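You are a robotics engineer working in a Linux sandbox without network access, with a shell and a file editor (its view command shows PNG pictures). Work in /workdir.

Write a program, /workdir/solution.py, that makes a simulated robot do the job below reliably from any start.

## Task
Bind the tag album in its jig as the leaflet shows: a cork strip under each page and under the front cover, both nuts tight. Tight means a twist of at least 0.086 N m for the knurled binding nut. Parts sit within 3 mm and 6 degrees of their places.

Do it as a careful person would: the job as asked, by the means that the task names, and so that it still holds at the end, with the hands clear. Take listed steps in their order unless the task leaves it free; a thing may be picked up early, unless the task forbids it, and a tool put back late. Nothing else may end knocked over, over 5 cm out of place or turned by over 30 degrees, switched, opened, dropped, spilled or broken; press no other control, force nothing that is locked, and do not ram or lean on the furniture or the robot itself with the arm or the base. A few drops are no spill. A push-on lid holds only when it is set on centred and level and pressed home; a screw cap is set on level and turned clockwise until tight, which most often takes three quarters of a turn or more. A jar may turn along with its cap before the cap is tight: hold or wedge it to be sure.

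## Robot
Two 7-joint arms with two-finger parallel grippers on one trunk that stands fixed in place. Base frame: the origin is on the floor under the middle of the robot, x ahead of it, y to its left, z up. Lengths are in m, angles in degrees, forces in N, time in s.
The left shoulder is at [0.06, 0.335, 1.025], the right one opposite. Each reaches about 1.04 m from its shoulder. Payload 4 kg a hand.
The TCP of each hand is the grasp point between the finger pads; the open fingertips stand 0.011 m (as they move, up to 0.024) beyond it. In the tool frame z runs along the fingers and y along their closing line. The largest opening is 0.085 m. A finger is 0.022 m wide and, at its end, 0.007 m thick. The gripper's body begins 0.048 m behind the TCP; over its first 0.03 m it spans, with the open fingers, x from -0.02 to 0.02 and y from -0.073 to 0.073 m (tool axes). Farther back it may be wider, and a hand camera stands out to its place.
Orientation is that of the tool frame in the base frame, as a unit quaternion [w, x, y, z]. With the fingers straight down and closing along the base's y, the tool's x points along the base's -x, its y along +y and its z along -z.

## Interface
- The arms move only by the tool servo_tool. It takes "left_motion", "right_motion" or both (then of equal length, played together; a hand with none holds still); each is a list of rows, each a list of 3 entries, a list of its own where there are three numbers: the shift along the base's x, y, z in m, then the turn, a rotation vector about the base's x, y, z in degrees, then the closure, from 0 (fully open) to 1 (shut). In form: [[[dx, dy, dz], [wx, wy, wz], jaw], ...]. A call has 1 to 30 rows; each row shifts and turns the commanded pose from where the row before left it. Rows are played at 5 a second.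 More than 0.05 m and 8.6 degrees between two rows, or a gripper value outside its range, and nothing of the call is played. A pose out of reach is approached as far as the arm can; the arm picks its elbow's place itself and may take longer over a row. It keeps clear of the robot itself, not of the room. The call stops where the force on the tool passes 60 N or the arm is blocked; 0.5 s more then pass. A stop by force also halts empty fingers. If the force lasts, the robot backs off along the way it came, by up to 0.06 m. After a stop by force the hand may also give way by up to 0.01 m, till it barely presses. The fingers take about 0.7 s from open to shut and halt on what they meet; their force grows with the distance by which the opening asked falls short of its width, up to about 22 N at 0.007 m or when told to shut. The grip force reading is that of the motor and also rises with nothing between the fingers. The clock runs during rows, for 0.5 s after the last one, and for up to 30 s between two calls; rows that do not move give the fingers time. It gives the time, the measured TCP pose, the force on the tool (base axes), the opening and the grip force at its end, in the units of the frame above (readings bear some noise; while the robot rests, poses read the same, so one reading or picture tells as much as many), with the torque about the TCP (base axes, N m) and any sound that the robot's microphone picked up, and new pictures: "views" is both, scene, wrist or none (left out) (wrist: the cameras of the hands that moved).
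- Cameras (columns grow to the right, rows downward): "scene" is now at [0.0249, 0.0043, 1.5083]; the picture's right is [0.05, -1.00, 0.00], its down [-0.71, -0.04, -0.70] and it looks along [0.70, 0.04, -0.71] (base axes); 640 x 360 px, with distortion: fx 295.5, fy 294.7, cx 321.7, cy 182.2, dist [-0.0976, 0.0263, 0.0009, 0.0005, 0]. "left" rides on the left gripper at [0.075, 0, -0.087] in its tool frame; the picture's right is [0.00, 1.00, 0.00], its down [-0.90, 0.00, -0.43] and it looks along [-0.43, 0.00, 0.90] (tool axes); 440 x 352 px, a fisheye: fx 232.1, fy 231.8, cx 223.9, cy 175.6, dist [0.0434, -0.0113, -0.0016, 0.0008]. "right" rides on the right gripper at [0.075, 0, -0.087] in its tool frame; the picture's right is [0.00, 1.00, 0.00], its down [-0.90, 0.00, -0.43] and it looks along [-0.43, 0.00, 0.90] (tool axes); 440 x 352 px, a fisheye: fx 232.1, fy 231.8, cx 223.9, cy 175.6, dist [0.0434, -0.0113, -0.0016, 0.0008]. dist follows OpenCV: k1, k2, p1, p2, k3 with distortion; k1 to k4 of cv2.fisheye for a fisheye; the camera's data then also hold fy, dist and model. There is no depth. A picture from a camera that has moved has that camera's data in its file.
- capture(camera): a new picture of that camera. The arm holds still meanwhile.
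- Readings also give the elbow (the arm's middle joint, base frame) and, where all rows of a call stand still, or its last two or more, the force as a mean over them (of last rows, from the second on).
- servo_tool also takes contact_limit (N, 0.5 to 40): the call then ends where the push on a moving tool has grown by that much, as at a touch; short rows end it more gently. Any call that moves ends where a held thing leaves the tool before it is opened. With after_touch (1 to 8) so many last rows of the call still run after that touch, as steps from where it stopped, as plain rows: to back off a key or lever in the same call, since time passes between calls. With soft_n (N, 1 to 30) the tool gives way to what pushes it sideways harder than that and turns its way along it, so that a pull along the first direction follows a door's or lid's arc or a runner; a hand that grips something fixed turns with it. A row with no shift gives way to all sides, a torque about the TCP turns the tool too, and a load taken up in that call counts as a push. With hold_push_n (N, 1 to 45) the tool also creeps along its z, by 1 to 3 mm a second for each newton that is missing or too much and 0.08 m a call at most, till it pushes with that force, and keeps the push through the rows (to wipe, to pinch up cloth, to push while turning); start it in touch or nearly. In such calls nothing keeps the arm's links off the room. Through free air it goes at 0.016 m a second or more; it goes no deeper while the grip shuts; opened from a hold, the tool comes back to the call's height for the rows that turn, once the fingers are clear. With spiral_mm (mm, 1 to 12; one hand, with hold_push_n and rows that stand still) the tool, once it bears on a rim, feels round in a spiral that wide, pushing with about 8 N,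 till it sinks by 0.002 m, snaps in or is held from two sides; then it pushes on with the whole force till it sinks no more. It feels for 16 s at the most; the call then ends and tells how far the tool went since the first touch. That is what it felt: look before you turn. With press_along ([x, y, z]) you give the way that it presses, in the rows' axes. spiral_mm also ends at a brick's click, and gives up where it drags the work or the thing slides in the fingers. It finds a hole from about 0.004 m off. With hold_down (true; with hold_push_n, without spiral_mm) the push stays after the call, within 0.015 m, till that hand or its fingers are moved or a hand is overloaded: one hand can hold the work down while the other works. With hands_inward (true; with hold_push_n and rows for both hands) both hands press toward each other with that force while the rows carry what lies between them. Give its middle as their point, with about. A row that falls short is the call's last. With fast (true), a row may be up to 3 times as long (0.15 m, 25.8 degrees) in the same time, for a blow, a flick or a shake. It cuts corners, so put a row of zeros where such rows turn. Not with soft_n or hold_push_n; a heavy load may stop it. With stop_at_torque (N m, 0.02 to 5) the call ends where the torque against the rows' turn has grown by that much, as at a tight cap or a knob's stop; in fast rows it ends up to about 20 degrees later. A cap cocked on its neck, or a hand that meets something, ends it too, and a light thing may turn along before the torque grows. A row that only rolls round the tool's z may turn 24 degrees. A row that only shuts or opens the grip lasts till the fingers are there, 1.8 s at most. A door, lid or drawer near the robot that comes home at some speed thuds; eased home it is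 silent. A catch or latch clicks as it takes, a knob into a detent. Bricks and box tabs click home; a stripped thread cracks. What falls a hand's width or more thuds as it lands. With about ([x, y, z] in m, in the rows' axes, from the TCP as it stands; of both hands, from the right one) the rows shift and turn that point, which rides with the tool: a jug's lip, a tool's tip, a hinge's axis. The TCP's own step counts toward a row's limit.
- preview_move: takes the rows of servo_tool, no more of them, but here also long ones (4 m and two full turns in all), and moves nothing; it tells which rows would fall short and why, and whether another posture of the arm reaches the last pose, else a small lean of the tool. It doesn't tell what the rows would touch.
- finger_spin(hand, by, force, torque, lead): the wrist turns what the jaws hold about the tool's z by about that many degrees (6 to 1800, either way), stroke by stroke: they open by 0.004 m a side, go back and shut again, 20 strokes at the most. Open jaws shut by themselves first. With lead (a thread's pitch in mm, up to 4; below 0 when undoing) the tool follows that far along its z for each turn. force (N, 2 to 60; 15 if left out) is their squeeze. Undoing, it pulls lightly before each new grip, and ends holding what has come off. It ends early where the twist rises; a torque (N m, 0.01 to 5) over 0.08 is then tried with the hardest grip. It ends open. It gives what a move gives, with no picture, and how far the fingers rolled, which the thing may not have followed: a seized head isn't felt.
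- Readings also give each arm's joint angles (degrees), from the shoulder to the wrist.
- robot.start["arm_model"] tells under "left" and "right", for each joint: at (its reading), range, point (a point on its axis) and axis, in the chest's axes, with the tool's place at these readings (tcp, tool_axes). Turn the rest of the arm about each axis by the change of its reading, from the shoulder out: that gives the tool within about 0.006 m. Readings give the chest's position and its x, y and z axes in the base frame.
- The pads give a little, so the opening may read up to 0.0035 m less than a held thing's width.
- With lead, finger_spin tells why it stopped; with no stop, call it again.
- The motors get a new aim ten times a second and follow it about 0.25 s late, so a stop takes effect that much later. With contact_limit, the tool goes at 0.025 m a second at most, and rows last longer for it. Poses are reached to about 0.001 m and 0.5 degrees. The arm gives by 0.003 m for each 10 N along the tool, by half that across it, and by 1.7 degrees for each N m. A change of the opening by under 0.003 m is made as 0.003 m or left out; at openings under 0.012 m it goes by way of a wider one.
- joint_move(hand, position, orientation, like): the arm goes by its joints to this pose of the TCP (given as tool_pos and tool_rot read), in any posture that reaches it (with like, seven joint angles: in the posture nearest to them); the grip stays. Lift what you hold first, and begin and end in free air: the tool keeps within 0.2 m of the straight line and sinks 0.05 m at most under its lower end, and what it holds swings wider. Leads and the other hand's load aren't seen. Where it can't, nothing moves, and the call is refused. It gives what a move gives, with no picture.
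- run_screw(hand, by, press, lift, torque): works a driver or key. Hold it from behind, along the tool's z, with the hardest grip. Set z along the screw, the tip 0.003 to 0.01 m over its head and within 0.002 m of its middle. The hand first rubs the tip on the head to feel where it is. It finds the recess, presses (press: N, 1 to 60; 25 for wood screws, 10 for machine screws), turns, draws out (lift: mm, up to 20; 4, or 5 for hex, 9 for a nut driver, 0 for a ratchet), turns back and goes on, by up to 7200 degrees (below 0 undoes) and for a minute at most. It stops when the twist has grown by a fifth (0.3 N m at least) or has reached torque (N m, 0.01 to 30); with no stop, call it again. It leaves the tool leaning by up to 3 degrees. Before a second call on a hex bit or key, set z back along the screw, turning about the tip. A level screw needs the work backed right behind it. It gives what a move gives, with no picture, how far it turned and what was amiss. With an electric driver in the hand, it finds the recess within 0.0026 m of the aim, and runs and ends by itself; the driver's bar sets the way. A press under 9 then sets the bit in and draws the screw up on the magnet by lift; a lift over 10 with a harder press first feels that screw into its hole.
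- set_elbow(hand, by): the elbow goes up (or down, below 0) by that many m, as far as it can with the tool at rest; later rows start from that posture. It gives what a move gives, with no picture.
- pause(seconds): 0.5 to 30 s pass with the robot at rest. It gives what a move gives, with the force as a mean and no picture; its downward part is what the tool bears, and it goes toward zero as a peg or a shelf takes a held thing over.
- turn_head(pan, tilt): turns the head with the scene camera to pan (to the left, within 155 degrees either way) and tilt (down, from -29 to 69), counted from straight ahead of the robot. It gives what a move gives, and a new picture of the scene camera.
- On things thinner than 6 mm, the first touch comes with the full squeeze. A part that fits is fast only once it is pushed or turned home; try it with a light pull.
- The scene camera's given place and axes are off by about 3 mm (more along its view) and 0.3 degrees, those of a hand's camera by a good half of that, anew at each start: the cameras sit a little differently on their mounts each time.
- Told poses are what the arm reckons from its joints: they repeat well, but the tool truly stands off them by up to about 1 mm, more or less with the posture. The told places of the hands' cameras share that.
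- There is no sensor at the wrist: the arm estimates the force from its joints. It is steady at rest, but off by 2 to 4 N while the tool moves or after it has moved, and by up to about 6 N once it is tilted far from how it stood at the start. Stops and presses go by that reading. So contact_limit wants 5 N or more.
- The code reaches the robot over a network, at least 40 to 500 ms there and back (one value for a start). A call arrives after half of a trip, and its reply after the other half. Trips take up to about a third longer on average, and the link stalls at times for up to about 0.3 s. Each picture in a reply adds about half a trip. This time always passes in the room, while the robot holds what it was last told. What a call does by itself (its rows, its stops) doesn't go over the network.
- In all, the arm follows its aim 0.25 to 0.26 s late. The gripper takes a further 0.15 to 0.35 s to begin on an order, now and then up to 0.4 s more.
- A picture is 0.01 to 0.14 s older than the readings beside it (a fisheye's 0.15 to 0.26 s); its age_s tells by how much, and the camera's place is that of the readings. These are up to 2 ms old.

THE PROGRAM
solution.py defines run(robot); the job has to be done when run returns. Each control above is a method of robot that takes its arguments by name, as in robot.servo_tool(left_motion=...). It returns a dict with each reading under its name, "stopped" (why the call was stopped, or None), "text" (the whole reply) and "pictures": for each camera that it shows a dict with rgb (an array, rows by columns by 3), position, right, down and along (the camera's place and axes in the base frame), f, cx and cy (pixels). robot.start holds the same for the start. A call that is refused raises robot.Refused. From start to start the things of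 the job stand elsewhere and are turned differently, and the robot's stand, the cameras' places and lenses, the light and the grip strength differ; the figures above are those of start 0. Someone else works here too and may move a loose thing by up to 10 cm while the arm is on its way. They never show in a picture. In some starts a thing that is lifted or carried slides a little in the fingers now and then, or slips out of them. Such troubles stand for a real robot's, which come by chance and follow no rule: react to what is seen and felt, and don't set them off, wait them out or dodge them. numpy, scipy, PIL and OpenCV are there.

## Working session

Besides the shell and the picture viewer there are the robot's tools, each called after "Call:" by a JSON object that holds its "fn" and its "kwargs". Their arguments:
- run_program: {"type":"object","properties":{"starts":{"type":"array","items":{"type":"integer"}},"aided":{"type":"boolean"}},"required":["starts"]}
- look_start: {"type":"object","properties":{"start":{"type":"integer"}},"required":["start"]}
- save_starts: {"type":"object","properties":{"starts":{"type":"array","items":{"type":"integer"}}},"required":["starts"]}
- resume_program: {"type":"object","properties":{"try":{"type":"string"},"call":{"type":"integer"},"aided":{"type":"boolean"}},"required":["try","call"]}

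Start 0 reads:
clock: 0.0
left_tool_pos: [0.4369, 0.1426, 1.1223]
left_tool_rot: [-0.001, 0.0, 1.0, 0.0]
left_ft_force: [0.0, 0.0, 0.0]
left_moment: [0.0, 0.0, 0.0]
left_finger_gap: 0.085
left_grip_force: 0.1
left_joint angles: [2.8, 17.7, -33.9, 74.4, 9.7, 90.8, 144.7]
left_elbow: [0.185, 0.33, 1.4271]
right_tool_pos: [0.3988, -0.2301, 1.1089]
right_tool_rot: [0.002, 0.001, 1.0, -0.001]
right_ft_force: [0.0, 0.0, 0.0]
right_moment: [0.0, 0.0, 0.0]
right_finger_gap: 0.085
right_grip_force: 0.0
right_joint angles: [-40.8, 17.9, -76.6, 87.8, 17.6, 88.0, 144.2]
right_elbow: [0.147, -0.4179, 1.4269]
chest position: [-0.0001, 0.0, 1.0248]
chest axes: [[1.0, -0.0002, 0.0], [0.0002, 1.0, 0.0], [0.0, 0.0, 1.0]]
head pan, tilt: [3.1, 45.4]
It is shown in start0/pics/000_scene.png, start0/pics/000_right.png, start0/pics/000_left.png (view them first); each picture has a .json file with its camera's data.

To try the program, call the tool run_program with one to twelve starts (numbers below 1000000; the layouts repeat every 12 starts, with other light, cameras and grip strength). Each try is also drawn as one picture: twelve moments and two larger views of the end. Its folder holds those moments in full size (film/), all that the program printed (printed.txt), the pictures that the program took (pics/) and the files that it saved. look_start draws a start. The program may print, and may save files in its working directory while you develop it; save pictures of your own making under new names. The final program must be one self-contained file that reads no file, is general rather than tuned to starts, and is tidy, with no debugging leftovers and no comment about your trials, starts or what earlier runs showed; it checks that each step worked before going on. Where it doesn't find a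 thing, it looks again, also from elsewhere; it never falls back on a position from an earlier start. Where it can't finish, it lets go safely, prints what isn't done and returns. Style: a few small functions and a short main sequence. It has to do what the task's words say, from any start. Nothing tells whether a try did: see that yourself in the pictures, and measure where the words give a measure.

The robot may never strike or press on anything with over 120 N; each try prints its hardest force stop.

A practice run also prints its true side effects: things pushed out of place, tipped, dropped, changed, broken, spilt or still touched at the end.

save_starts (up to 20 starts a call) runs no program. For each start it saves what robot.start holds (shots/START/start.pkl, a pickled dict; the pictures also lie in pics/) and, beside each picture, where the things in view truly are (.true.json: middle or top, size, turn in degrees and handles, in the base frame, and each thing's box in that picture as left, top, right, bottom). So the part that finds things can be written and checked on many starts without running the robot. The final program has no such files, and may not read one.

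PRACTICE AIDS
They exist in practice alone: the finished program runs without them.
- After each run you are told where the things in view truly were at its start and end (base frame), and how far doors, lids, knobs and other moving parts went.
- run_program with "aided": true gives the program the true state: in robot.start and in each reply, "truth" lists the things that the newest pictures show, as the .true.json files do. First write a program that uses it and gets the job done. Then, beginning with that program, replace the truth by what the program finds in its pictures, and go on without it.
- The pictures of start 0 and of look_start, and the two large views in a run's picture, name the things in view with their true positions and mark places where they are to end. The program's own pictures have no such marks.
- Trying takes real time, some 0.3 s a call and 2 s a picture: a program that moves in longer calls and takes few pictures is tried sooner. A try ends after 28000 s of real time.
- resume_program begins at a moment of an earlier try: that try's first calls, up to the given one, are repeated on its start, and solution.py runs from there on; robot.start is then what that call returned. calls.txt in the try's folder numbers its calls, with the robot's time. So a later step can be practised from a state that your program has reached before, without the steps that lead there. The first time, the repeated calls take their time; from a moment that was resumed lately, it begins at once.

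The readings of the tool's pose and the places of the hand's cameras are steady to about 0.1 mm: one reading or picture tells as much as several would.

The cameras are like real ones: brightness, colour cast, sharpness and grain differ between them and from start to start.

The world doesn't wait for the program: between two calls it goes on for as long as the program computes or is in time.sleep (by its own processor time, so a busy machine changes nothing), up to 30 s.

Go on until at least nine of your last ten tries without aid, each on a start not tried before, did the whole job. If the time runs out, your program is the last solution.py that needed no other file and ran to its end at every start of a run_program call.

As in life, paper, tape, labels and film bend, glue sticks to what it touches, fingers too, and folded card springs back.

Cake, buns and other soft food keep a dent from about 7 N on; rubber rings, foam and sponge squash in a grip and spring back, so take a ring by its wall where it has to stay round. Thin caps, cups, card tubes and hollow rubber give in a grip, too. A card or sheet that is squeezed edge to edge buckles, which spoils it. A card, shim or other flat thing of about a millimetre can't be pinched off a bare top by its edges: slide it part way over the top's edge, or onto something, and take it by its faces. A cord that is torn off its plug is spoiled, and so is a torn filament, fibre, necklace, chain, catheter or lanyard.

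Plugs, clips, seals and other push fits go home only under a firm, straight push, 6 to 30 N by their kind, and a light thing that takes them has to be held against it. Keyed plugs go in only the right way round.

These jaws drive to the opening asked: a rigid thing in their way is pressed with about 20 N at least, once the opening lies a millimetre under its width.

```bash
cd /workdir; ls -laR . | head -50; cat start0/pics/*.json
```

```text
.:
total 16
drwxr-xr-x  4 agent agent 4096 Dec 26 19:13 .
drwxr-xr-x 22 root  root  4096 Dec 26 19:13 ..
drwxr-xr-x  2 agent agent 4096 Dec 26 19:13 pics
drwxr-xr-x  3 agent agent 4096 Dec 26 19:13 start0

./pics:
total 8
drwxr-xr-x 2 agent agent 4096 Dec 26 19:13 .
drwxr-xr-x 4 agent agent 4096 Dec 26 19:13 ..

./start0:
total 12
drwxr-xr-x 3 agent agent 4096 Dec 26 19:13 .
drwxr-xr-x 4 agent agent 4096 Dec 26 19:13 ..
drwxr-xr-x 2 agent agent 4096 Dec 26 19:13 pics

./start0/pics:
total 800
drwxr-xr-x 2 agent agent   4096 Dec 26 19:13 .
drwxr-xr-x 3 agent agent   4096 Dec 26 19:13 ..
-rw-r--r-- 1 agent agent    272 Jan  1  1970 000_left.json
-rw-r--r-- 1 agent agent 242115 Jan  1  1970 000_left.png
-rw-r--r-- 1 agent agent    273 Jan  1  1970 000_right.json
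-rw-r--r-- 1 agent agent 236135 Jan  1  1970 000_right.png
-rw-r--r-- 1 agent agent    276 Jan  1  1970 000_scene.json
-rw-r--r-- 1 agent agent 314985 Jan  1  1970 000_scene.png
{"position": [0.3619, 0.1426, 1.2112], "right": [0.0014, 1.0, 0.0024], "down": [0.9039, -0.0023, 0.4278], "along": [0.4278, 0.0016, -0.9039], "f": 232.1, "cx": 223.9, "cy": 175.6, "fy": 231.8, "dist": [0.0434, -0.0113, -0.0016, 0.0008], "model": "fisheye", "age_s": 0.198}{"position": [0.3243, -0.2292, 1.1951], "right": [0.0022, 1.0, 0.0014], "down": [0.9022, -0.0025, 0.4312], "along": [0.4312, 0.0003, -0.9022], "f": 232.1, "cx": 223.9, "cy": 175.6, "fy": 231.8, "dist": [0.0434, -0.0113, -0.0016, 0.0008], "model": "fisheye", "age_s": 0.234}{"position": [0.0249, 0.0043, 1.5083], "right": [0.0532, -0.9986, 0.0], "down": [-0.7107, -0.0379, -0.7024], "along": [0.7014, 0.0374, -0.7117], "f": 295.5, "cx": 321.7, "cy": 182.2, "fy": 294.7, "dist": [-0.0976, 0.0263, 0.0009, 0.0005, 0], "model": "radial", "age_s": 0.106}
```

View /workdir/start0/pics/000_scene.png

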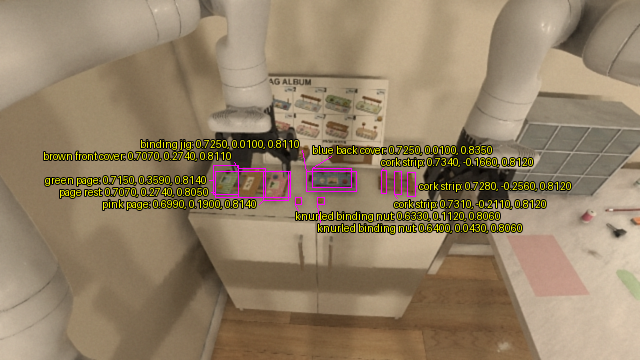

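View /workdir/start0/pics/000_left.png

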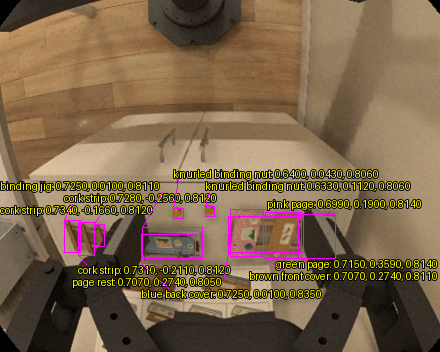

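View /workdir/start0/pics/000_right.png

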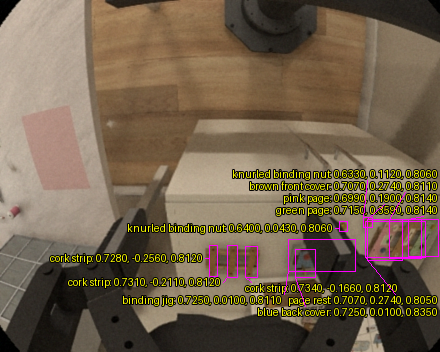

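Call:
{"fn": "save_starts", "kwargs": {"starts": [0,1,2,3,4,5,6,7,8,9,10,11]}}

```text
shots/0: start.pkl, pics/000_scene.true.json, pics/000_right.true.json, pics/000_left.true.json
shots/1: start.pkl, pics/000_scene.true.json, pics/000_right.true.json, pics/000_left.true.json
shots/2: start.pkl, pics/000_scene.true.json, pics/000_right.true.json, pics/000_left.true.json
shots/3: start.pkl, pics/000_scene.true.json, pics/000_right.true.json, pics/000_left.true.json
shots/4: start.pkl, pics/000_scene.true.json, pics/000_right.true.json, pics/000_left.true.json
shots/5: start.pkl, pics/000_scene.true.json, pics/000_right.true.json, pics/000_left.true.json
shots/6: start.pkl, pics/000_scene.true.json, pics/000_right.true.json, pics/000_left.true.json
shots/7: start.pkl, pics/000_scene.true.json, pics/000_right.true.json, pics/000_left.true.json
shots/8: start.pkl, pics/000_scene.true.json, pics/000_right.true.json, pics/000_left.true.json
shots/9: start.pkl, pics/000_scene.true.json, pics/000_right.true.json, pics/000_left.true.json
shots/10: start.pkl, pics/000_scene.true.json, pics/000_right.true.json, pics/000_left.true.json
shots/11: start.pkl, pics/000_scene.true.json, pics/000_right.true.json, pics/000_left.true.json
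```

Call:
{"fn": "look_start", "kwargs": {"start": 1}}

```text
clock: 0.0
left_tool_pos: [0.371, 0.063, 1.1285]
left_tool_rot: [0.0, 0.001, 1.0, 0.0]
left_ft_force: [0.0, 0.0, 0.0]
left_moment: [0.0, 0.0, 0.0]
left_finger_gap: 0.0853
left_grip_force: 0.1
left_joint angles: [25.9, 14.2, -19.8, 75.8, 4.8, 90.7, 134.9]
left_elbow: [0.154, 0.2908, 1.4332]
right_tool_pos: [0.4449, -0.3128, 1.0781]
right_tool_rot: [-0.001, 0.003, 1.0, 0.001]
right_ft_force: [0.0, 0.0, 0.0]
right_moment: [0.0, 0.0, 0.0]
right_finger_gap: 0.0853
right_grip_force: 0.1
right_joint angles: [126.6, -39.9, 80.2, 90.6, 39.3, 95.8, 135.2]
right_elbow: [0.226, -0.5362, 1.3521]
chest position: [-0.0001, 0.0003, 1.0247]
chest axes: [[1.0, -0.0002, 0.0], [0.0002, 1.0, 0.0], [0.0, 0.0, 1.0]]
head pan, tilt: [7.7, 45.8]
pictures: runs/002_start1/pics/000_scene.png, runs/002_start1/pics/000_right.png, runs/002_start1/pics/000_left.png
```

```bash
cd /workdir; ls shots/0 shots/0/pics; cat shots/0/pics/000_scene.true.json; echo; python3 -c "
import pickle
d=pickle.load(open('shots/0/start.pkl','rb'))
for k,v in d.items():
    if k=='pictures':
        for c,p in v.items(): print(c,{a:(b.shape if a=='rgb' else b) for a,b in p.items()})
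    else: print(k,':',v)
"; nproc; free -g; python3 -c "import cv2,scipy,numpy;print(cv2.__version__,scipy.__version__,numpy.__version__)"; pip list 2>/dev/null
```

```text
shots/0:
pics
start.pkl

shots/0/pics:
000_left.json
000_left.png
000_left.true.json
000_right.json
000_right.png
000_right.true.json
000_scene.json
000_scene.png
000_scene.true.json
{"time_s": 0.0, "things": [{"name": "cork strip", "centre": [0.734, -0.166, 0.812], "size": [0.104, 0.015, 0.005], "yaw": -3.0, "tilt": 0, "foot_top_z": [0.81, 0.815], "box": [381, 170, 386, 193]}, {"name": "green page", "centre": [0.715, 0.359, 0.814], "size": [0.13, 0.056, 0.008], "yaw": 175.0, "tilt": 0, "foot_top_z": [0.81, 0.818], "box": [213, 165, 238, 194]}, {"name": "cork strip", "centre": [0.731, -0.211, 0.812], "size": [0.104, 0.015, 0.005], "yaw": -3.0, "tilt": 0, "foot_top_z": [0.81, 0.815], "box": [394, 171, 401, 194]}, {"name": "pink page", "centre": [0.699, 0.19, 0.814], "size": [0.13, 0.056, 0.008], "yaw": 175.0, "tilt": 0, "foot_top_z": [0.81, 0.818], "box": [263, 171, 288, 200]}, {"name": "cork strip", "centre": [0.728, -0.256, 0.812], "size": [0.104, 0.015, 0.005], "yaw": -3.0, "tilt": 0, "foot_top_z": [0.81, 0.815], "box": [407, 172, 415, 196]}, {"name": "brown front cover", "centre": [0.707, 0.274, 0.811], "size": [0.13, 0.056, 0.003], "yaw": 175.0, "tilt": 0, "foot_top_z": [0.81, 0.813], "box": [238, 168, 265, 197]}, {"name": "knurled binding nut", "centre": [0.633, 0.112, 0.806], "size": [0.02, 0.02, 0.013], "yaw": -16.0, "tilt": 0, "foot_top_z": [0.8, 0.813], "box": [295, 197, 301, 204]}, {"name": "knurled binding nut", "centre": [0.64, 0.043, 0.806], "size": [0.02, 0.02, 0.013], "yaw": -64.0, "tilt": 0, "foot_top_z": [0.8, 0.813], "box": [317, 197, 324, 204]}, {"name": "page rest", "centre": [0.707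, 0.274, 0.805], "size": [0.24, 0.08, 0.01], "yaw": -95.0, "tilt": 0, "foot_top_z": [0.8, 0.81], "box": [215, 171, 290, 197]}, {"name": "blue back cover", "centre": [0.725, 0.01, 0.835], "size": [0.13, 0.056, 0.035], "yaw": -90.0, "tilt": 0, "foot_top_z": [0.817, 0.852], "box": [312, 168, 351, 187]}, {"name": "binding jig", "centre": [0.725, 0.01, 0.811], "size": [0.16, 0.072, 0.023], "yaw": -90.0, "tilt": 0, "foot_top_z": [0.8, 0.822], "box": [306, 171, 356, 191]}]}
stopped : None
text : clock: 0.0
left_tool_pos: [0.4369, 0.1426, 1.1223]
left_tool_rot: [-0.001, 0.0, 1.0, 0.0]
left_ft_force: [0.0, 0.0, 0.0]
left_moment: [0.0, 0.0, 0.0]
left_finger_gap: 0.085
left_grip_force: 0.1
left_joint angles: [2.8, 17.7, -33.9, 74.4, 9.7, 90.8, 144.7]
left_elbow: [0.185, 0.33, 1.4271]
right_tool_pos: [0.3988, -0.2301, 1.1089]
right_tool_rot: [0.002, 0.001, 1.0, -0.001]
right_ft_force: [0.0, 0.0, 0.0]
right_moment: [0.0, 0.0, 0.0]
right_finger_gap: 0.085
right_grip_force: 0.0
right_joint angles: [-40.8, 17.9, -76.6, 87.8, 17.6, 88.0, 144.2]
right_elbow: [0.147, -0.4179, 1.4269]
chest position: [-0.0001, 0.0, 1.0248]
chest axes: [[1.0, -0.0002, 0.0], [0.0002, 1.0, 0.0], [0.0, 0.0, 1.0]]
head pan, tilt: [3.1, 45.4]
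clock : 0.0
left_tool_pos : [0.4369, 0.1426, 1.1223]
left_tool_rot : [-0.001, 0.0, 1.0, 0.0]
left_ft_force : [0.0, 0.0, 0.0]
left_moment : [0.0, 0.0, 0.0]
left_finger_gap : 0.085
left_grip_force : 0.1
left_joint angles : [2.8, 17.7, -33.9, 74.4, 9.7, 90.8, 144.7]
left_elbow : [0.185, 0.33, 1.4271]
right_tool_pos : [0.3988, -0.2301, 1.1089]
right_tool_rot : [0.002, 0.001, 1.0, -0.001]
right_ft_force : [0.0, 0.0, 0.0]
right_moment : [0.0, 0.0, 0.0]
right_finger_gap : 0.085
right_grip_force : 0.0
right_joint angles : [-40.8, 17.9, -76.6, 87.8, 17.6, 88.0, 144.2]
right_elbow : [0.147, -0.4179, 1.4269]
chest position : [-0.0001, 0.0, 1.0248]
chest axes : [[1.0, -0.0002, 0.0], [0.0002, 1.0, 0.0], [0.0, 0.0, 1.0]]
head pan, tilt : [3.1, 45.4]
scene {'position': array([0.0249, 0.0043, 1.5083]), 'right': array([ 0.0532, -0.9986,  0.    ]), 'down': array([-0.7107, -0.0379, -0.7024]), 'along': array([ 0.7014,  0.0374, -0.7117]), 'f': 295.5, 'cx': 321.7, 'cy': 182.2, 'fy': 294.7, 'dist': array([-0.0976,  0.0263,  0.0009,  0.0005,  0.    ]), 'model': 'radial', 'age_s': 0.106, 'rgb': (360, 640, 3)}
right {'position': array([ 0.3243, -0.2292,  1.1951]), 'right': array([0.0022, 1.    , 0.0014]), 'down': array([ 0.9022, -0.0025,  0.4312]), 'along': array([ 4.312e-01,  3.000e-04, -9.022e-01]), 'f': 232.1, 'cx': 223.9, 'cy': 175.6, 'fy': 231.8, 'dist': array([ 0.0434, -0.0113, -0.0016,  0.0008]), 'model': 'fisheye', 'age_s': 0.234, 'rgb': (352, 440, 3)}
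left {'position': array([0.3619, 0.1426, 1.2112]), 'right': array([0.0014, 1.    , 0.0024]), 'down': array([ 0.9039, -0.0023,  0.4278]), 'along': array([ 0.4278,  0.0016, -0.9039]), 'f': 232.1, 'cx': 223.9, 'cy': 175.6, 'fy': 231.8, 'dist': array([ 0.0434, -0.0113, -0.0016,  0.0008]), 'model': 'fisheye', 'age_s': 0.198, 'rgb': (352, 440, 3)}
arm_model : {'left': {'at': [2.85, 17.7, -33.91, 74.42, 9.71, 90.79, 144.66], 'range': [[-175.0, 175.0], [-126.0, 126.0], [-175.0, 175.0], [2.0, 145.0], [-175.0, 175.0], [-117.0, 117.0], [-175.0, 175.0]], 'point': [[0.06, 0.33, -0.1284], [0.0603, 0.3354, 0.0], [0.1245, 0.3386, 0.2004], [0.1847, 0.3303, 0.4019], [0.351, 0.2045, 0.4057], [0.4373, 0.1431, 0.407], [0.437, 0.1429, 0.2396]], 'axis': [[0.0, 0.0, -1.0], [0.0497, 0.9988, 0.0], [0.3037, -0.0151, 0.9526], [0.5721, 0.8024, -0.1697], [0.8155, -0.5787, 0.0128], [0.5787, 0.8155, -0.0011], [-0.0014, -0.0003, -1.0]], 'slides': [False, False, False, False, False, False, False], 'tcp': [0.4368, 0.1428, 0.0975], 'tool_axes': [[-1.0, 0.0003, 0.0014], [0.0003, 1.0, -0.0003], [-0.0014, -0.0003, -1.0]]}, 'right': {'at': [-40.76, 17.92, -76.59, 87.77, 17.57, 87.96, 144.15], 'range': [[-175.0, 175.0], [-126.0, 126.0], [-175.0, 175.0], [2.0, 145.0], [-175.0, 175.0], [-117.0, 117.0], [-175.0, 175.0]], 'point': [[0.06, -0.33, -0.1284], [0.0565, -0.3341, 0.0], [0.1014, -0.3812, 0.2002], [0.1469, -0.4184, 0.4023], [0.3124, -0.2917, 0.397], [0.3981, -0.2296, 0.3934], [0.3985, -0.2297, 0.2259]], 'axis': [[0.0, 0.0, 1.0], [0.6529, 0.7575, 0.0], [-0.233, 0.2009, -0.9515], [-0.5496, 0.78, 0.2993], [-0.8107, -0.5844, 0.0342], [-0.5849, 0.8111, -0.0026], [-0.0026, 0.0012, 1.0]], 'slides': [False, False, False, False, False, False, False], 'tcp': [0.3988, -0.2298, 0.0839], 'tool_axes': [[-1.0, 0.0009, -0.0026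], [0.001, 1.0, -0.0012], [0.0026, -0.0012, -1.0]]}}
2
               total        used        free      shared  buff/cache   available
Mem:               3           0           3           0           0           3
Swap:              0           0           0
4.12.0 1.16.1 2.3.5
```

View /workdir/runs/002_start1/pics/000_scene.png

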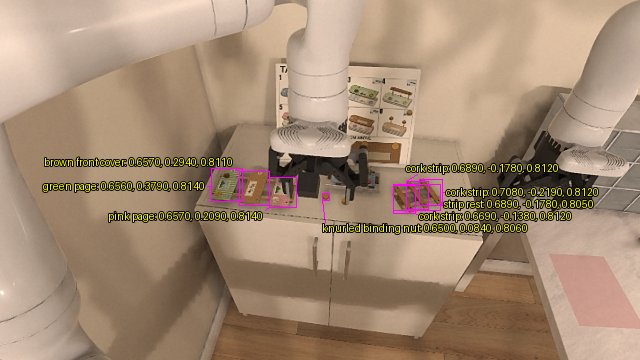

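```bash
cd /workdir; python3 -c "
import json,pickle,glob
for s in range(12):
    print('== start',s)
    seen={}
    for c in ['scene','left','right']:
        for t in json.load(open(f'shots/{s}/pics/000_{c}.true.json'))['things']:
            seen[(t['name'],tuple(t['centre']))]=t
    for k in sorted(seen):
        t=seen[k]; print('  ',t['name'],t['centre'],t['size'],t['yaw'],t['foot_top_z'], {a:b for a,b in t.items() if a not in ('name','centre','size','yaw','foot_top_z','box','tilt')})
    d=pickle.load(open(f'shots/{s}/start.pkl','rb'))
    print('  ',d['left_tool_pos'],d['right_tool_pos'],d['head pan, tilt'],d['chest position'])
"
python3 -c "
from PIL import Image
ims=[Image.open(f'/workdir/shots/{s}/pics/000_scene.png') for s in range(12)]
W=Image.new('RGB',(640*3,360*4))
for i,m in enumerate(ims): W.paste(m,((i%3)*640,(i//3)*360))
W.save('/workdir/pics/all12.png')
"
```

```text
== start 0
   binding jig [0.725, 0.01, 0.811] [0.16, 0.072, 0.023] -90.0 [0.8, 0.822] {}
   blue back cover [0.725, 0.01, 0.835] [0.13, 0.056, 0.035] -90.0 [0.817, 0.852] {}
   brown front cover [0.707, 0.274, 0.811] [0.13, 0.056, 0.003] 175.0 [0.81, 0.813] {}
   cork strip [0.728, -0.256, 0.812] [0.104, 0.015, 0.005] -3.0 [0.81, 0.815] {}
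   cork strip [0.731, -0.211, 0.812] [0.104, 0.015, 0.005] -3.0 [0.81, 0.815] {}
   cork strip [0.734, -0.166, 0.812] [0.104, 0.015, 0.005] -3.0 [0.81, 0.815] {}
   green page [0.715, 0.359, 0.814] [0.13, 0.056, 0.008] 175.0 [0.81, 0.818] {}
   knurled binding nut [0.633, 0.112, 0.806] [0.02, 0.02, 0.013] -16.0 [0.8, 0.813] {}
   knurled binding nut [0.64, 0.043, 0.806] [0.02, 0.02, 0.013] -64.0 [0.8, 0.813] {}
   page rest [0.707, 0.274, 0.805] [0.24, 0.08, 0.01] -95.0 [0.8, 0.81] {}
   pink page [0.699, 0.19, 0.814] [0.13, 0.056, 0.008] 175.0 [0.81, 0.818] {}
   [0.4369, 0.1426, 1.1223] [0.3988, -0.2301, 1.1089] [3.1, 45.4] [-0.0001, 0.0, 1.0248]
== start 1
   brown front cover [0.657, 0.294, 0.811] [0.13, 0.056, 0.003] -180.0 [0.81, 0.813] {}
   cork strip [0.669, -0.138, 0.812] [0.104, 0.015, 0.005] 26.0 [0.81, 0.815] {}
   cork strip [0.689, -0.178, 0.812] [0.104, 0.015, 0.005] 26.0 [0.81, 0.815] {}
   cork strip [0.708, -0.219, 0.812] [0.104, 0.015, 0.005] 26.0 [0.81, 0.815] {}
   green page [0.656, 0.379, 0.814] [0.13, 0.056, 0.008] -180.0 [0.81, 0.818] {}
   knurled binding nut [0.639, 0.026, 0.806] [0.02, 0.02, 0.013] 30.0 [0.8, 0.813] {}
   knurled binding nut [0.65, 0.084, 0.806] [0.02, 0.02, 0.013] -114.0 [0.8, 0.813] {}
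   pink page [0.657, 0.209, 0.814] [0.13, 0.056, 0.008] -180.0 [0.81, 0.818] {}
   strip rest [0.689, -0.178, 0.805] [0.125, 0.06, 0.01] -64.0 [0.8, 0.81] {}
   [0.371, 0.063, 1.1285] [0.4449, -0.3128, 1.0781] [7.7, 45.8] [-0.0001, 0.0003, 1.0247]
== start 2
   binding jig [0.725, 0.01, 0.811] [0.16, 0.072, 0.023] -90.0 [0.8, 0.822] {}
   blue back cover [0.725, 0.01, 0.835] [0.13, 0.056, 0.035] -90.0 [0.817, 0.852] {}
   brown front cover [0.694, 0.292, 0.811] [0.13, 0.056, 0.003] 172.0 [0.81, 0.813] {}
   cork strip [0.664, -0.132, 0.812] [0.104, 0.015, 0.005] 13.0 [0.81, 0.815] {}
   cork strip [0.674, -0.176, 0.812] [0.104, 0.015, 0.005] 13.0 [0.81, 0.815] {}
   cork strip [0.685, -0.219, 0.812] [0.104, 0.015, 0.005] 13.0 [0.81, 0.815] {}
   green page [0.706, 0.376, 0.814] [0.13, 0.056, 0.008] 172.0 [0.81, 0.818] {}
   knurled binding nut [0.636, -0.062, 0.806] [0.02, 0.02, 0.013] -64.0 [0.8, 0.813] {}
   knurled binding nut [0.656, 0.031, 0.806] [0.02, 0.02, 0.013] -81.0 [0.8, 0.813] {}
   page rest [0.694, 0.292, 0.805] [0.24, 0.08, 0.01] -98.0 [0.8, 0.81] {}
   pink page [0.682, 0.208, 0.814] [0.13, 0.056, 0.008] 172.0 [0.81, 0.818] {}Traceback (most recent call last):
  File "<string>", line 10, in <module>
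    t=seen[k]; print('  ',t['name'],t['centre'],t['size'],t['yaw'],t['foot_top_z'], {a:b for a,b in t.items() if a not in ('name','centre','size','yaw','foot_top_z','box','tilt')})
                                                ~^^^^^^^^
KeyError: 'size'
```

View /workdir/pics/all12.png

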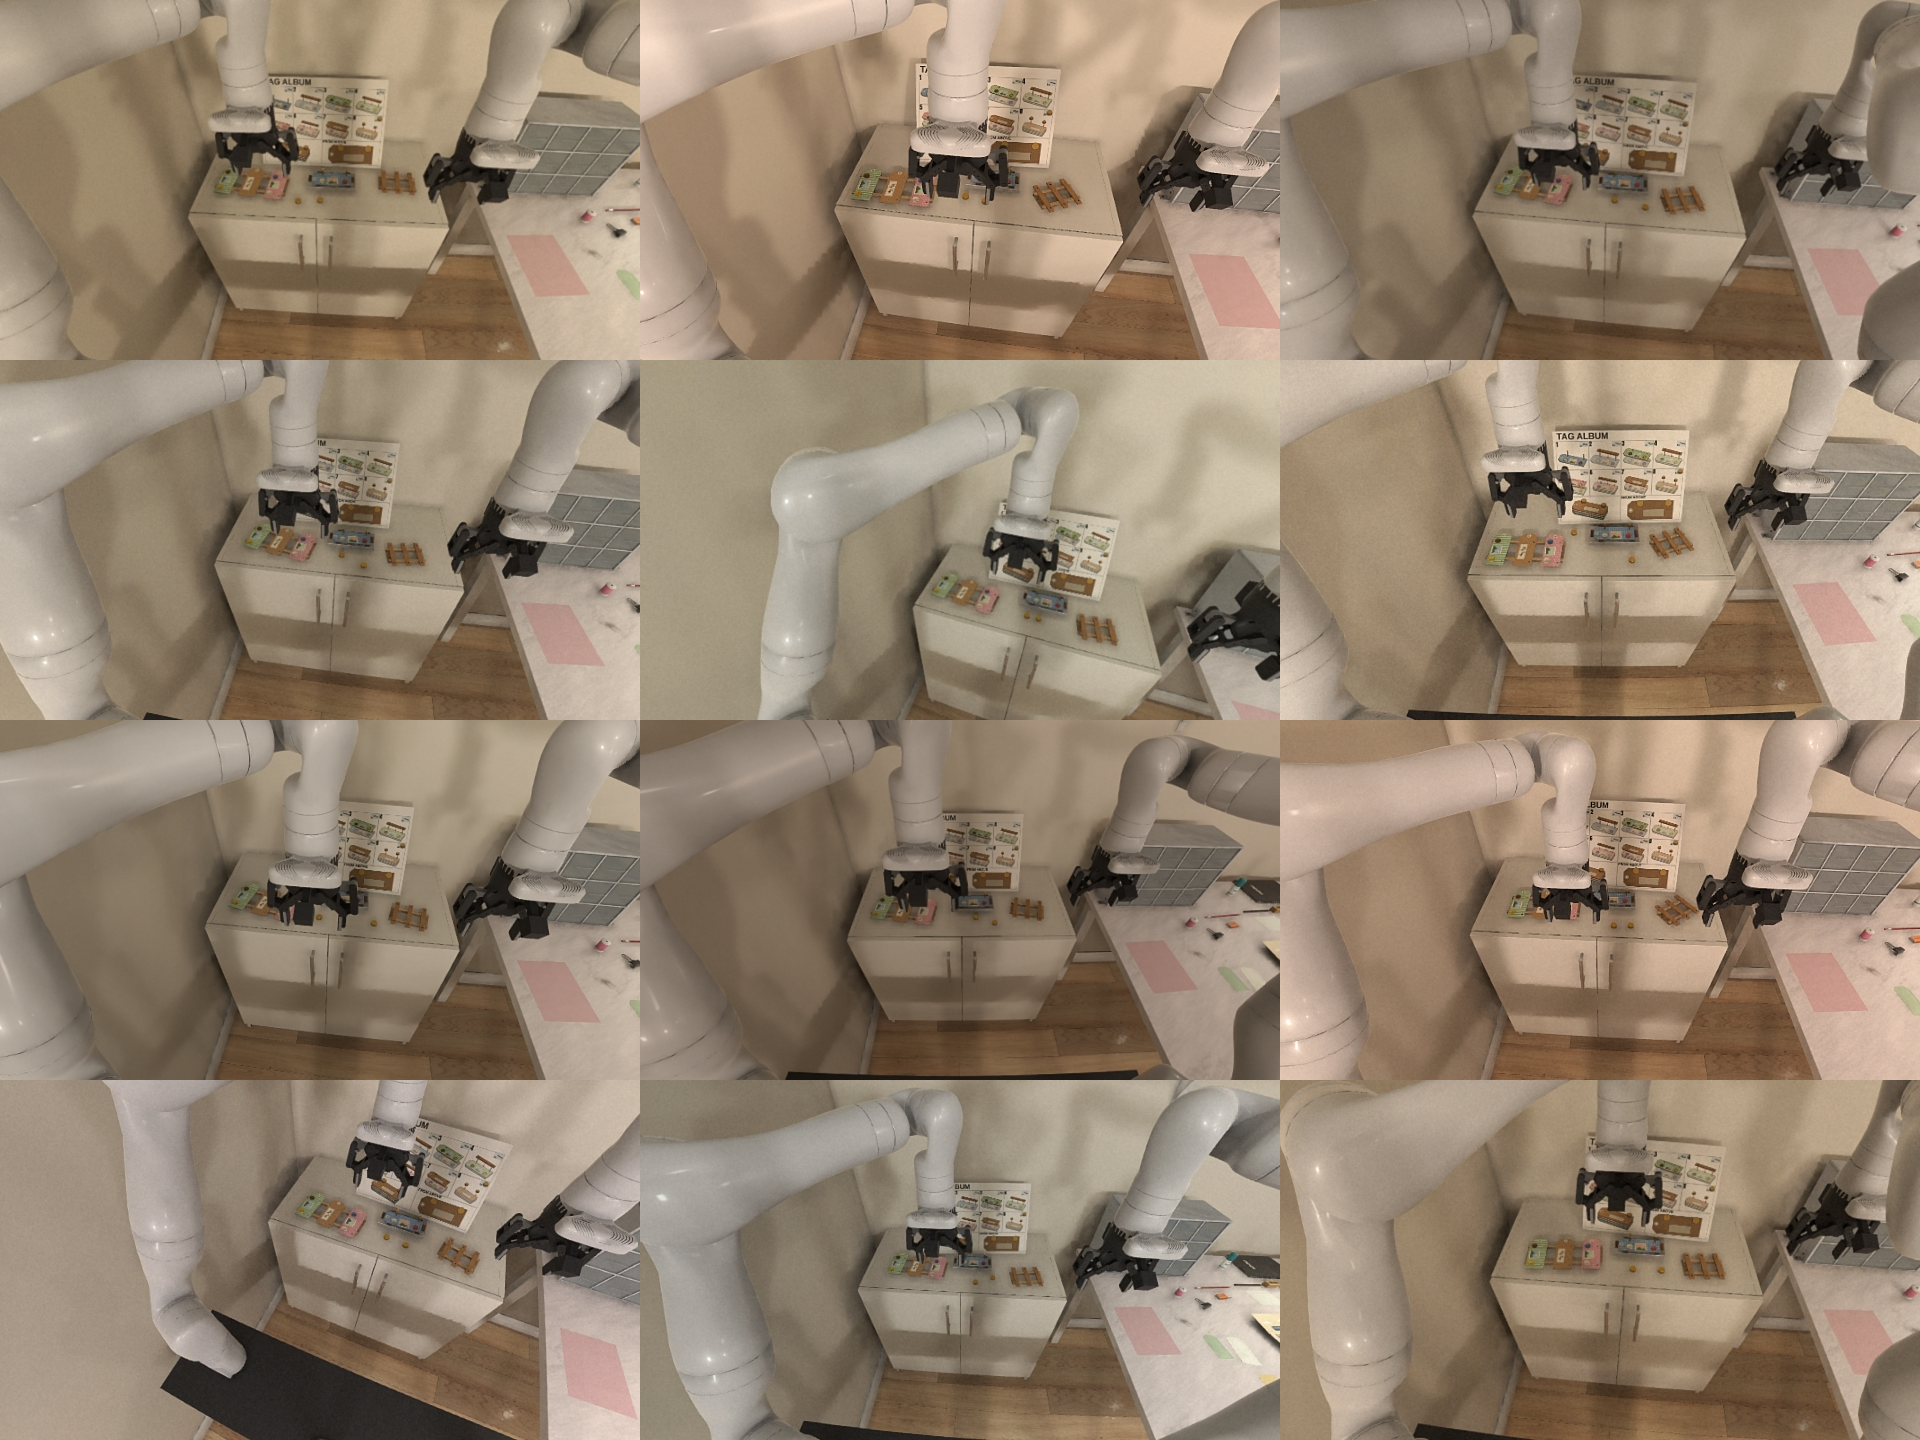

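```bash
cd /workdir; python3 -c "
import json,pickle,glob
for s in range(12):
    print('== start',s)
    seen={}
    for c in ['scene','left','right']:
        for t in json.load(open(f'shots/{s}/pics/000_{c}.true.json'))['things']:
            seen[(t['name'],tuple(t.get('centre',t.get('top',[0]))))]=t
    for k in sorted(seen):
        t=seen[k]; print('  ',t['name'],t.get('centre'),t.get('yaw'), {a:b for a,b in t.items() if a not in ('name','centre','size','yaw','foot_top_z','box','tilt')} or '')
    d=pickle.load(open(f'shots/{s}/start.pkl','rb'))
    print('  ',d['left_tool_pos'],d['right_tool_pos'],d['head pan, tilt'],d['chest position'])
"
```

```text
== start 0
   binding jig [0.725, 0.01, 0.811] -90.0 
   blue back cover [0.725, 0.01, 0.835] -90.0 
   brown front cover [0.707, 0.274, 0.811] 175.0 
   cork strip [0.728, -0.256, 0.812] -3.0 
   cork strip [0.731, -0.211, 0.812] -3.0 
   cork strip [0.734, -0.166, 0.812] -3.0 
   green page [0.715, 0.359, 0.814] 175.0 
   knurled binding nut [0.633, 0.112, 0.806] -16.0 
   knurled binding nut [0.64, 0.043, 0.806] -64.0 
   page rest [0.707, 0.274, 0.805] -95.0 
   pink page [0.699, 0.19, 0.814] 175.0 
   [0.4369, 0.1426, 1.1223] [0.3988, -0.2301, 1.1089] [3.1, 45.4] [-0.0001, 0.0, 1.0248]
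== start 1
   brown front cover [0.657, 0.294, 0.811] -180.0 
   cork strip [0.669, -0.138, 0.812] 26.0 
   cork strip [0.689, -0.178, 0.812] 26.0 
   cork strip [0.708, -0.219, 0.812] 26.0 
   green page [0.656, 0.379, 0.814] -180.0 
   knurled binding nut [0.639, 0.026, 0.806] 30.0 
   knurled binding nut [0.65, 0.084, 0.806] -114.0 
   pink page [0.657, 0.209, 0.814] -180.0 
   strip rest [0.689, -0.178, 0.805] -64.0 
   [0.371, 0.063, 1.1285] [0.4449, -0.3128, 1.0781] [7.7, 45.8] [-0.0001, 0.0003, 1.0247]
== start 2
   binding jig [0.725, 0.01, 0.811] -90.0 
   blue back cover [0.725, 0.01, 0.835] -90.0 
   brown front cover [0.694, 0.292, 0.811] 172.0 
   cork strip [0.664, -0.132, 0.812] 13.0 
   cork strip [0.674, -0.176, 0.812] 13.0 
   cork strip [0.685, -0.219, 0.812] 13.0 
   green page [0.706, 0.376, 0.814] 172.0 
   knurled binding nut [0.636, -0.062, 0.806] -64.0 
   knurled binding nut [0.656, 0.031, 0.806] -81.0 
   page rest [0.694, 0.292, 0.805] -98.0 
   pink page [0.682, 0.208, 0.814] 172.0 
   sheet of pink paper [0.47, -0.63, 0.76] None {'corners': [[0.574, -0.705, 0.76], [0.566, -0.545, 0.76], [0.366, -0.555, 0.76], [0.374, -0.715, 0.76]], 'top_z': 0.761, 'own_corners': [[0.366, -0.555, 0.76], [0.374, -0.715, 0.76], [0.574, -0.705, 0.76], [0.566, -0.545, 0.76]], 'lies_open': 1.0}
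   strip rest [0.674, -0.176, 0.805] -77.0 
   top left small parts cabinet drawer [0.825, -0.605, 0.994] None {'handles': [[0.742, -0.605, 1.011]], 'moves': 'slides', 'axis': [-1.0, 0.0, 0.0], 'now': 0.0, 'shut_open': [0.0, 0.125]}
   [0.4414, 0.1273, 1.0874] [0.4863, -0.3604, 1.0732] [6.1, 44.9] [0.0, -0.0001, 1.0248]
== start 3
   brown front cover [0.734, 0.253, 0.811] 169.0 
   cork strip [0.723, -0.129, 0.812] 8.0 
   cork strip [0.729, -0.174, 0.812] 8.0 
   cork strip [0.735, -0.218, 0.812] 8.0 
   green page [0.75, 0.336, 0.814] 169.0 
   knurled binding nut [0.664, -0.037, 0.806] -74.0 
   knurled binding nut [0.7, 0.037, 0.806] -109.0 
   pink page [0.717, 0.169, 0.814] 169.0 
   [0.4463, 0.1127, 1.1328] [0.3985, -0.2305, 1.123] [7.9, 44.0] [-0.0001, 0.0001, 1.0247]
== start 4
   binding jig [0.725, -0.04, 0.811] -90.0 
   blue back cover [0.725, -0.04, 0.835] -90.0 
   brown front cover [0.682, 0.242, 0.811] 174.0 
   cork strip [0.657, -0.173, 0.812] 5.0 
   cork strip [0.661, -0.218, 0.812] 5.0 
   cork strip [0.665, -0.263, 0.812] 5.0 
   green page [0.691, 0.327, 0.814] 174.0 
   knurled binding nut [0.647, -0.028, 0.806] -38.0 
   knurled binding nut [0.647, 0.011, 0.806] -88.0 
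   pink page [0.674, 0.158, 0.814] 174.0 
   [0.4561, 0.0554, 1.1525] [0.3525, -0.2949, 1.158] [19.4, 34.9] [0.0001, 0.0001, 1.025]
== start 5
   binding jig [0.675, -0.04, 0.811] -90.0 
   blue back cover [0.675, -0.04, 0.835] -90.0 
   brown front cover [0.614, 0.236, 0.811] 178.0 
   cork strip [0.629, -0.18, 0.812] 20.0 
   cork strip [0.644, -0.222, 0.812] 20.0 
   cork strip [0.66, -0.265, 0.812] 20.0 
   green page [0.616, 0.321, 0.814] 178.0 
   knurled binding nut [0.576, -0.092, 0.806] -78.0 
   knurled binding nut [0.69, 0.091, 0.806] 22.0 
   page rest [0.614, 0.236, 0.805] -92.0 
   pink page [0.611, 0.151, 0.814] 178.0 
   strip rest [0.644, -0.222, 0.805] -70.0 
   [0.4421, 0.1252, 1.1257] [0.4428, -0.3147, 1.0926] [0.3, 47.9] [0.0001, 0.0, 1.0247]
== start 6
   brown front cover [0.733, 0.272, 0.811] 167.0 
   cork strip [0.71, -0.247, 0.812] -13.0 
   cork strip [0.72, -0.203, 0.812] -13.0 
   cork strip [0.73, -0.16, 0.812] -13.0 
   green page [0.753, 0.354, 0.814] 167.0 
   knurled binding nut [0.678, -0.089, 0.806] -102.0 
   knurled binding nut [0.684, 0.087, 0.806] -87.0 
   pink page [0.714, 0.189, 0.814] 167.0 
   [0.3714, 0.0595, 1.1324] [0.3872, -0.2481, 1.1264] [6.3, 43.7] [0.0001, 0.0, 1.0248]
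== start 7
   brown front cover [0.696, 0.215, 0.811] 172.0 
   cork strip [0.683, -0.291, 0.812] -13.0 
   cork strip [0.692, -0.247, 0.812] -13.0 
   cork strip [0.702, -0.204, 0.812] -13.0 
   green page [0.708, 0.299, 0.814] 172.0 
   knurled binding nut [0.628, -0.118, 0.806] 145.0 
   knurled binding nut [0.654, -0.052, 0.806] -79.0 
   pink page [0.684, 0.131, 0.814] 172.0 
   strip rest [0.692, -0.247, 0.805] -103.0 
   [0.3711, 0.0617, 1.1586] [0.4457, -0.3111, 1.0939] [-0.3, 44.6] [0.0, 0.0001, 1.0247]
== start 8
   binding jig [0.775, 0.01, 0.811] -90.0 
   blue back cover [0.775, 0.01, 0.835] -90.0 
   brown front cover [0.742, 0.233, 0.811] -180.0 
   cork strip [0.715, -0.172, 0.812] 38.0 
   cork strip [0.742, -0.207, 0.812] 38.0 
   cork strip [0.77, -0.243, 0.812] 38.0 
   green page [0.741, 0.318, 0.814] -180.0 
   knurled binding nut [0.664, -0.001, 0.806] 61.0 
   knurled binding nut [0.667, -0.053, 0.806] -16.0 
   page rest [0.742, 0.233, 0.805] -90.0 
   pink page [0.742, 0.148, 0.814] -180.0 
   [0.4517, 0.0855, 1.0652] [0.4061, -0.2141, 1.1182] [3.4, 43.4] [0.0001, 0.0001, 1.0248]
== start 9
   album leaflet [0.826, -0.004, 0.94] -94.0 
   binding jig [0.675, 0.01, 0.811] -90.0 
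   blue back cover [0.675, 0.01, 0.835] -90.0 
   brown front cover [0.619, 0.253, 0.811] 174.0 
   cork strip [0.603, -0.237, 0.812] -14.0 
   cork strip [0.614, -0.194, 0.812] -14.0 
   cork strip [0.625, -0.15, 0.812] -14.0 
   green page [0.628, 0.338, 0.814] 174.0 
   knurled binding nut [0.588, -0.022, 0.806] 123.0 
   knurled binding nut [0.596, 0.045, 0.806] 40.0 
   page rest [0.619, 0.253, 0.805] -96.0 
   pink page [0.609, 0.169, 0.814] 174.0 
   strip rest [0.614, -0.194, 0.805] -104.0 
   [0.451, 0.0883, 1.124] [0.4023, -0.2234, 1.0949] [23.6, 57.0] [0.0, 0.0, 1.0247]
== start 10
   blue back cover [0.775, 0.01, 0.835] -90.0 
   brown front cover [0.747, 0.235, 0.811] 175.0 
   cork strip [0.705, -0.164, 0.812] 6.0 
   cork strip [0.71, -0.208, 0.812] 6.0 
   cork strip [0.714, -0.253, 0.812] 6.0 
   green page [0.754, 0.32, 0.814] 175.0 
   knurled binding nut [0.671, -0.006, 0.806] -99.0 
   knurled binding nut [0.699, -0.073, 0.806] -102.0 
   pink page [0.74, 0.151, 0.814] 175.0 
   [0.4523, 0.0827, 1.1201] [0.3748, -0.2666, 1.1392] [3.6, 43.0] [0.0001, 0.0, 1.0248]
== start 11
   binding jig [0.725, -0.04, 0.811] -90.0 
   blue back cover [0.725, -0.04, 0.835] -90.0 
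   brown front cover [0.678, 0.192, 0.811] -175.0 
   cork strip [0.659, -0.192, 0.812] 5.0 
   cork strip [0.662, -0.237, 0.812] 5.0 
   cork strip [0.666, -0.282, 0.812] 5.0 
   green page [0.67, 0.277, 0.814] -175.0 
   knurled binding nut [0.635, -0.023, 0.806] 31.0 
   knurled binding nut [0.637, -0.108, 0.806] -90.0 
   page rest [0.678, 0.192, 0.805] -85.0 
   pink page [0.685, 0.108, 0.814] -175.0 
   strip rest [0.662, -0.237, 0.805] -85.0 
   [0.4592, 0.0223, 1.1454] [0.4633, -0.3661, 1.0915] [5.6, 47.6] [-0.0002, 0.0, 1.0248]
```

```bash
mkdir -p /workdir/dev && cd /workdir && cat > dev/base.py <<'EOF'
import numpy as np, cv2, pickle
from scipy.spatial.transform import Rotation as Rot

DOWN = Rot.from_quat([0, 1, 0, 0])

def rot_of(q):
    return Rot.from_quat([q[1], q[2], q[3], q[0]])

def down(yaw=0.0, pitch=0.0):
    return Rot.from_euler('z', yaw, degrees=True) * Rot.from_euler('y', -pitch, degrees=True) * DOWN

class Bot:
    def __init__(s, robot):
        s.r = robot; s.last = robot.start
        s.jaw = {h: float(np.clip(1 - s.last[h + '_finger_gap'] / 0.085, 0, 1)) for h in ('left', 'right')}
        s.log = []
    def pos(s, h): return np.array(s.last[h + '_tool_pos'], float)
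    def rot(s, h): return rot_of(s.last[h + '_tool_rot'])
    def call(s, name, **kw):
        r = getattr(s.r, name)(**kw)
        s.last = {**s.last, **r}
        return r
    def move(s, h, p=None, R=None, jaw=None, step=0.04, ang=7.5, still=0, **kw):
        p = s.pos(h) if p is None else np.array(p, float)
        R = s.rot(h) if R is None else R
        if jaw is not None: s.jaw[h] = jaw
        d = p - s.pos(h); w = (R * s.rot(h).inv()).as_rotvec(degrees=True)
        n = int(max(1, np.ceil(np.linalg.norm(d) / step), np.ceil(np.linalg.norm(w) / ang)))
        rows = [[list(map(float, d / n)), list(map(float, w / n)), s.jaw[h]]] * n + [[[0, 0, 0], [0, 0, 0], s.jaw[h]]] * still
        for i in range(0, len(rows), 30):
            r = s.call('servo_tool', **{h + '_motion': rows[i:i + 30]}, **kw)
            if r['stopped']: print('stopped:', r['stopped']); break
        return r
    def snap(s, cam, tag=''):
        r = s.r.capture(camera=cam)
        p = r['pictures'][cam]
        s.log.append(dict(tag=tag, cam=cam, pic=p, truth=r.get('truth'), state={k: v for k, v in s.last.items() if k not in ('pictures', 'arm_model', 'text')}))
        return p
    def save(s):
        pickle.dump(s.log, open('log.pkl', 'wb'))
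def thing(truth, name):
    return [t for t in truth if t['name'] == name]
EOF
cat > dev/explore1.py <<'EOF'
def run(robot):
    b = Bot(robot)
    jx, jy = 0.725, 0.01
    b.move('right', [0.5, -0.35, 1.05], down())
    b.move('left', [0.5, 0.35, 1.05], down())
    b.snap('scene', 'scene')
    # leaflet
    for dy, dz in ((0, 0.0),):
        r = b.move('left', [0.72, 0.01, 0.98], down(0, 55), jaw=0)
        print(r['text'])
        b.snap('left', 'leaflet')
    for y in (0.10, 0.0, -0.10):
        for z in (0.99, 0.92):
            b.move('left', [0.80, y, z], down(0, 50))
            b.snap('left', 'leaflet')
    b.move('left', [0.70, 0.01, 1.0], down(0, 0))
    for x, y, z in ((0.725, 0.01, 0.92), (0.725, 0.01, 0.88), (0.70, 0.01, 0.875), (0.707, 0.19, 0.88), (0.707, 0.274, 0.92), (0.707, 0.274, 0.87), (0.715, 0.359, 0.87), (0.635, 0.08, 0.87), (0.64, 0.043, 0.835)):
        b.move('left', [x, y, z], down())
        b.snap('left', 'top')
    b.move('left', [0.5, 0.35, 1.05], down())
    for x, y, z in ((0.731, -0.211, 0.92), (0.731, -0.211, 0.86)):
        b.move('right', [x, y, z], down())
        b.snap('right', 'top')
    b.save()
EOF
cat dev/base.py dev/explore1.py > solution.py
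```

```text
(no output)
```

Call:
{"fn": "run_program", "kwargs": {"starts": [0], "aided": true}}

```text
start 0: the program ran to its end; ended at 42 s after 41 calls; force stops 0; side effects: none; picture: runs/003_start0/film.png
truly, at the start (base frame, m): cork strip middle [0.734, -0.166, 0.812], turned -3.0 degrees; green page middle [0.715, 0.359, 0.814], turned 175.0 degrees; cork strip middle [0.731, -0.211, 0.812], turned -3.0 degrees; pink page middle [0.699, 0.19, 0.814], turned 175.0 degrees; cork strip middle [0.728, -0.256, 0.812], turned -3.0 degrees; brown front cover middle [0.707, 0.274, 0.811], turned 175.0 degrees; knurled binding nut middle [0.633, 0.112, 0.806], turned -16.0 degrees; knurled binding nut middle [0.64, 0.043, 0.806], turned -64.0 degrees; page rest middle [0.707, 0.274, 0.805], turned -95.0 degrees; blue back cover middle [0.725, 0.01, 0.835], turned -90.0 degrees; binding jig middle [0.725, 0.01, 0.811], turned -90.0 degrees
truly, at the end (base frame, m): cork strip middle [0.734, -0.166, 0.812], turned -3.0 degrees; green page middle [0.715, 0.359, 0.814], turned 175.0 degrees; cork strip middle [0.731, -0.211, 0.812], turned -3.0 degrees; pink page middle [0.699, 0.19, 0.814], turned 175.0 degrees; cork strip middle [0.728, -0.256, 0.812], turned -3.0 degrees; brown front cover middle [0.707, 0.274, 0.811], turned 175.0 degrees; knurled binding nut middle [0.633, 0.112, 0.806], turned -16.0 degrees; knurled binding nut middle [0.64, 0.043, 0.806], turned -64.0 degrees; strip rest middle [0.731, -0.211, 0.805], turned -93.0 degrees; blue back cover middle [0.725, 0.01, 0.835], turned -90.0 degrees; binding jig middle [0.725, 0.01, 0.811], turned -90.0 degrees; album leaflet middle [0.89, 0.047, 0.94], turned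 -90.0 degrees; page rest middle [0.707, 0.274, 0.805], turned -95.0 degrees; bottom left small parts cabinet drawer middle [0.825, -0.605, 0.8], slid to 0.0 (shut 0.0, open 0.125); top left small parts cabinet drawer middle [0.825, -0.605, 0.994], slid to 0.0 (shut 0.0, open 0.125)
truly, parts that move: top left small parts cabinet drawer slides from 0 (shut) to 125 (open) mm: 0 at the start, 0 to 0 on the way, 0 at the end; middle left small parts cabinet drawer slides from 0 (shut) to 125 (open) mm: 0 at the start, 0 to 0 on the way, 0 at the end; right low cupboard door turns from 0 (shut) to 108 (open) degrees: 0 at the start, 0 to 0 on the way, 0 at the end; bottom left small parts cabinet drawer slides from 0 (shut) to 125 (open) mm: 0 at the start, 0 to 0 on the way, 0 at the end
clock: 7.7
left_tool_pos: [0.7203, 0.0098, 0.9802]
left_tool_rot: [0.462, -0.001, 0.887, 0.0]
left_ft_force: [2.4, -2.2, -0.3]
left_moment: [0.4, 0.57, 0.1]
left_finger_gap: 0.085
left_grip_force: 0.1
left_joint angles: [51.9, 40.7, 22.9, 88.5, 66.5, 19.1, 81.6]
left_elbow: [0.2351, 0.1161, 1.3421]
right_tool_pos: [0.4998, -0.3497, 1.0494]
right_tool_rot: [-0.001, 0.0, 1.0, 0.0]
right_ft_force: [0.8, -0.2, -1.3]
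right_moment: [0.14, 0.11, -0.14]
right_finger_gap: 0.085
right_grip_force: 0.0
right_joint angles: [-42.4, 32.7, -68.1, 82.0, 30.2, 85.3, 155.2]
right_elbow: [0.2182, -0.4869, 1.382]
left joints allow a turn about the tool's z of: [100.0, -360.0]
chest position: [-0.0001, 0.0, 1.0248]
chest axes: [[1.0, 0.0, 0.0], [0.0, 1.0, 0.0], [0.0, 0.0, 1.0]]
head pan, tilt: [3.1, 45.4]
```

```bash
cd /workdir; ls runs/003_start0 runs/003_start0/pics | head -80; cat runs/003_start0/calls.txt | head -20; cat > dev/sheet.py <<'EOF'
import pickle, sys, cv2, numpy as np
def sheet(ims, out, cols=3, scale=1.0):
    ims=[cv2.resize(i,None,fx=scale,fy=scale,interpolation=cv2.INTER_CUBIC) for i in ims]
    h=max(i.shape[0] for i in ims); w=max(i.shape[1] for i in ims)
    rows=(len(ims)+cols-1)//cols
    S=np.zeros((rows*h,cols*w,3),np.uint8)
    for k,i in enumerate(ims): S[k//cols*h:k//cols*h+i.shape[0],k%cols*w:k%cols*w+i.shape[1]]=i
    cv2.imwrite(out,S[...,::-1])
if __name__=='__main__':
    L=pickle.load(open(sys.argv[1]+'/log.pkl','rb'))
    idx=eval(sys.argv[2]); 
    sheet([L[i]['pic']['rgb'] for i in idx],'/workdir/pics/sheet.png',int(sys.argv[3]),float(sys.argv[4]))
EOF
python3 dev/sheet.py runs/003_start0 "range(1,7)" 3 1.5
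```

```text
runs/003_start0:
calls.txt
film
film.png
log.pkl
pics
printed.txt
solution.py

runs/003_start0/pics:
000_left.json
000_left.png
000_right.json
000_right.png
000_scene.json
000_scene.png
003_scene.json
003_scene.png
005_left.json
005_left.png
008_left.json
008_left.png
010_left.json
010_left.png
012_left.json
012_left.png
015_left.json
015_left.png
017_left.json
017_left.png
019_left.json
019_left.png
023_left.json
023_left.png
025_left.json
025_left.png
027_left.json
027_left.png
030_left.json
030_left.png
032_left.json
032_left.png
034_left.json
034_left.png
036_left.json
036_left.png
039_left.json
039_left.png
041_left.json
041_left.png
045_right.json
045_right.png
047_right.json
047_right.png
1 1.6 s servo_tool
2 4.2 s servo_tool
3 4.4 s capture
4 7.7 s servo_tool
5 7.9 s capture
6 9.6 s servo_tool
7 9.8 s capture
8 11.6 s servo_tool
9 11.8 s capture
10 13.5 s servo_tool
11 13.7 s capture
12 14.9 s servo_tool
13 15.1 s capture
14 16.6 s servo_tool
15 16.8 s capture
16 18.1 s servo_tool
17 18.2 s capture
18 20.5 s servo_tool
19 21.8 s servo_tool
20 21.9 s capture
```

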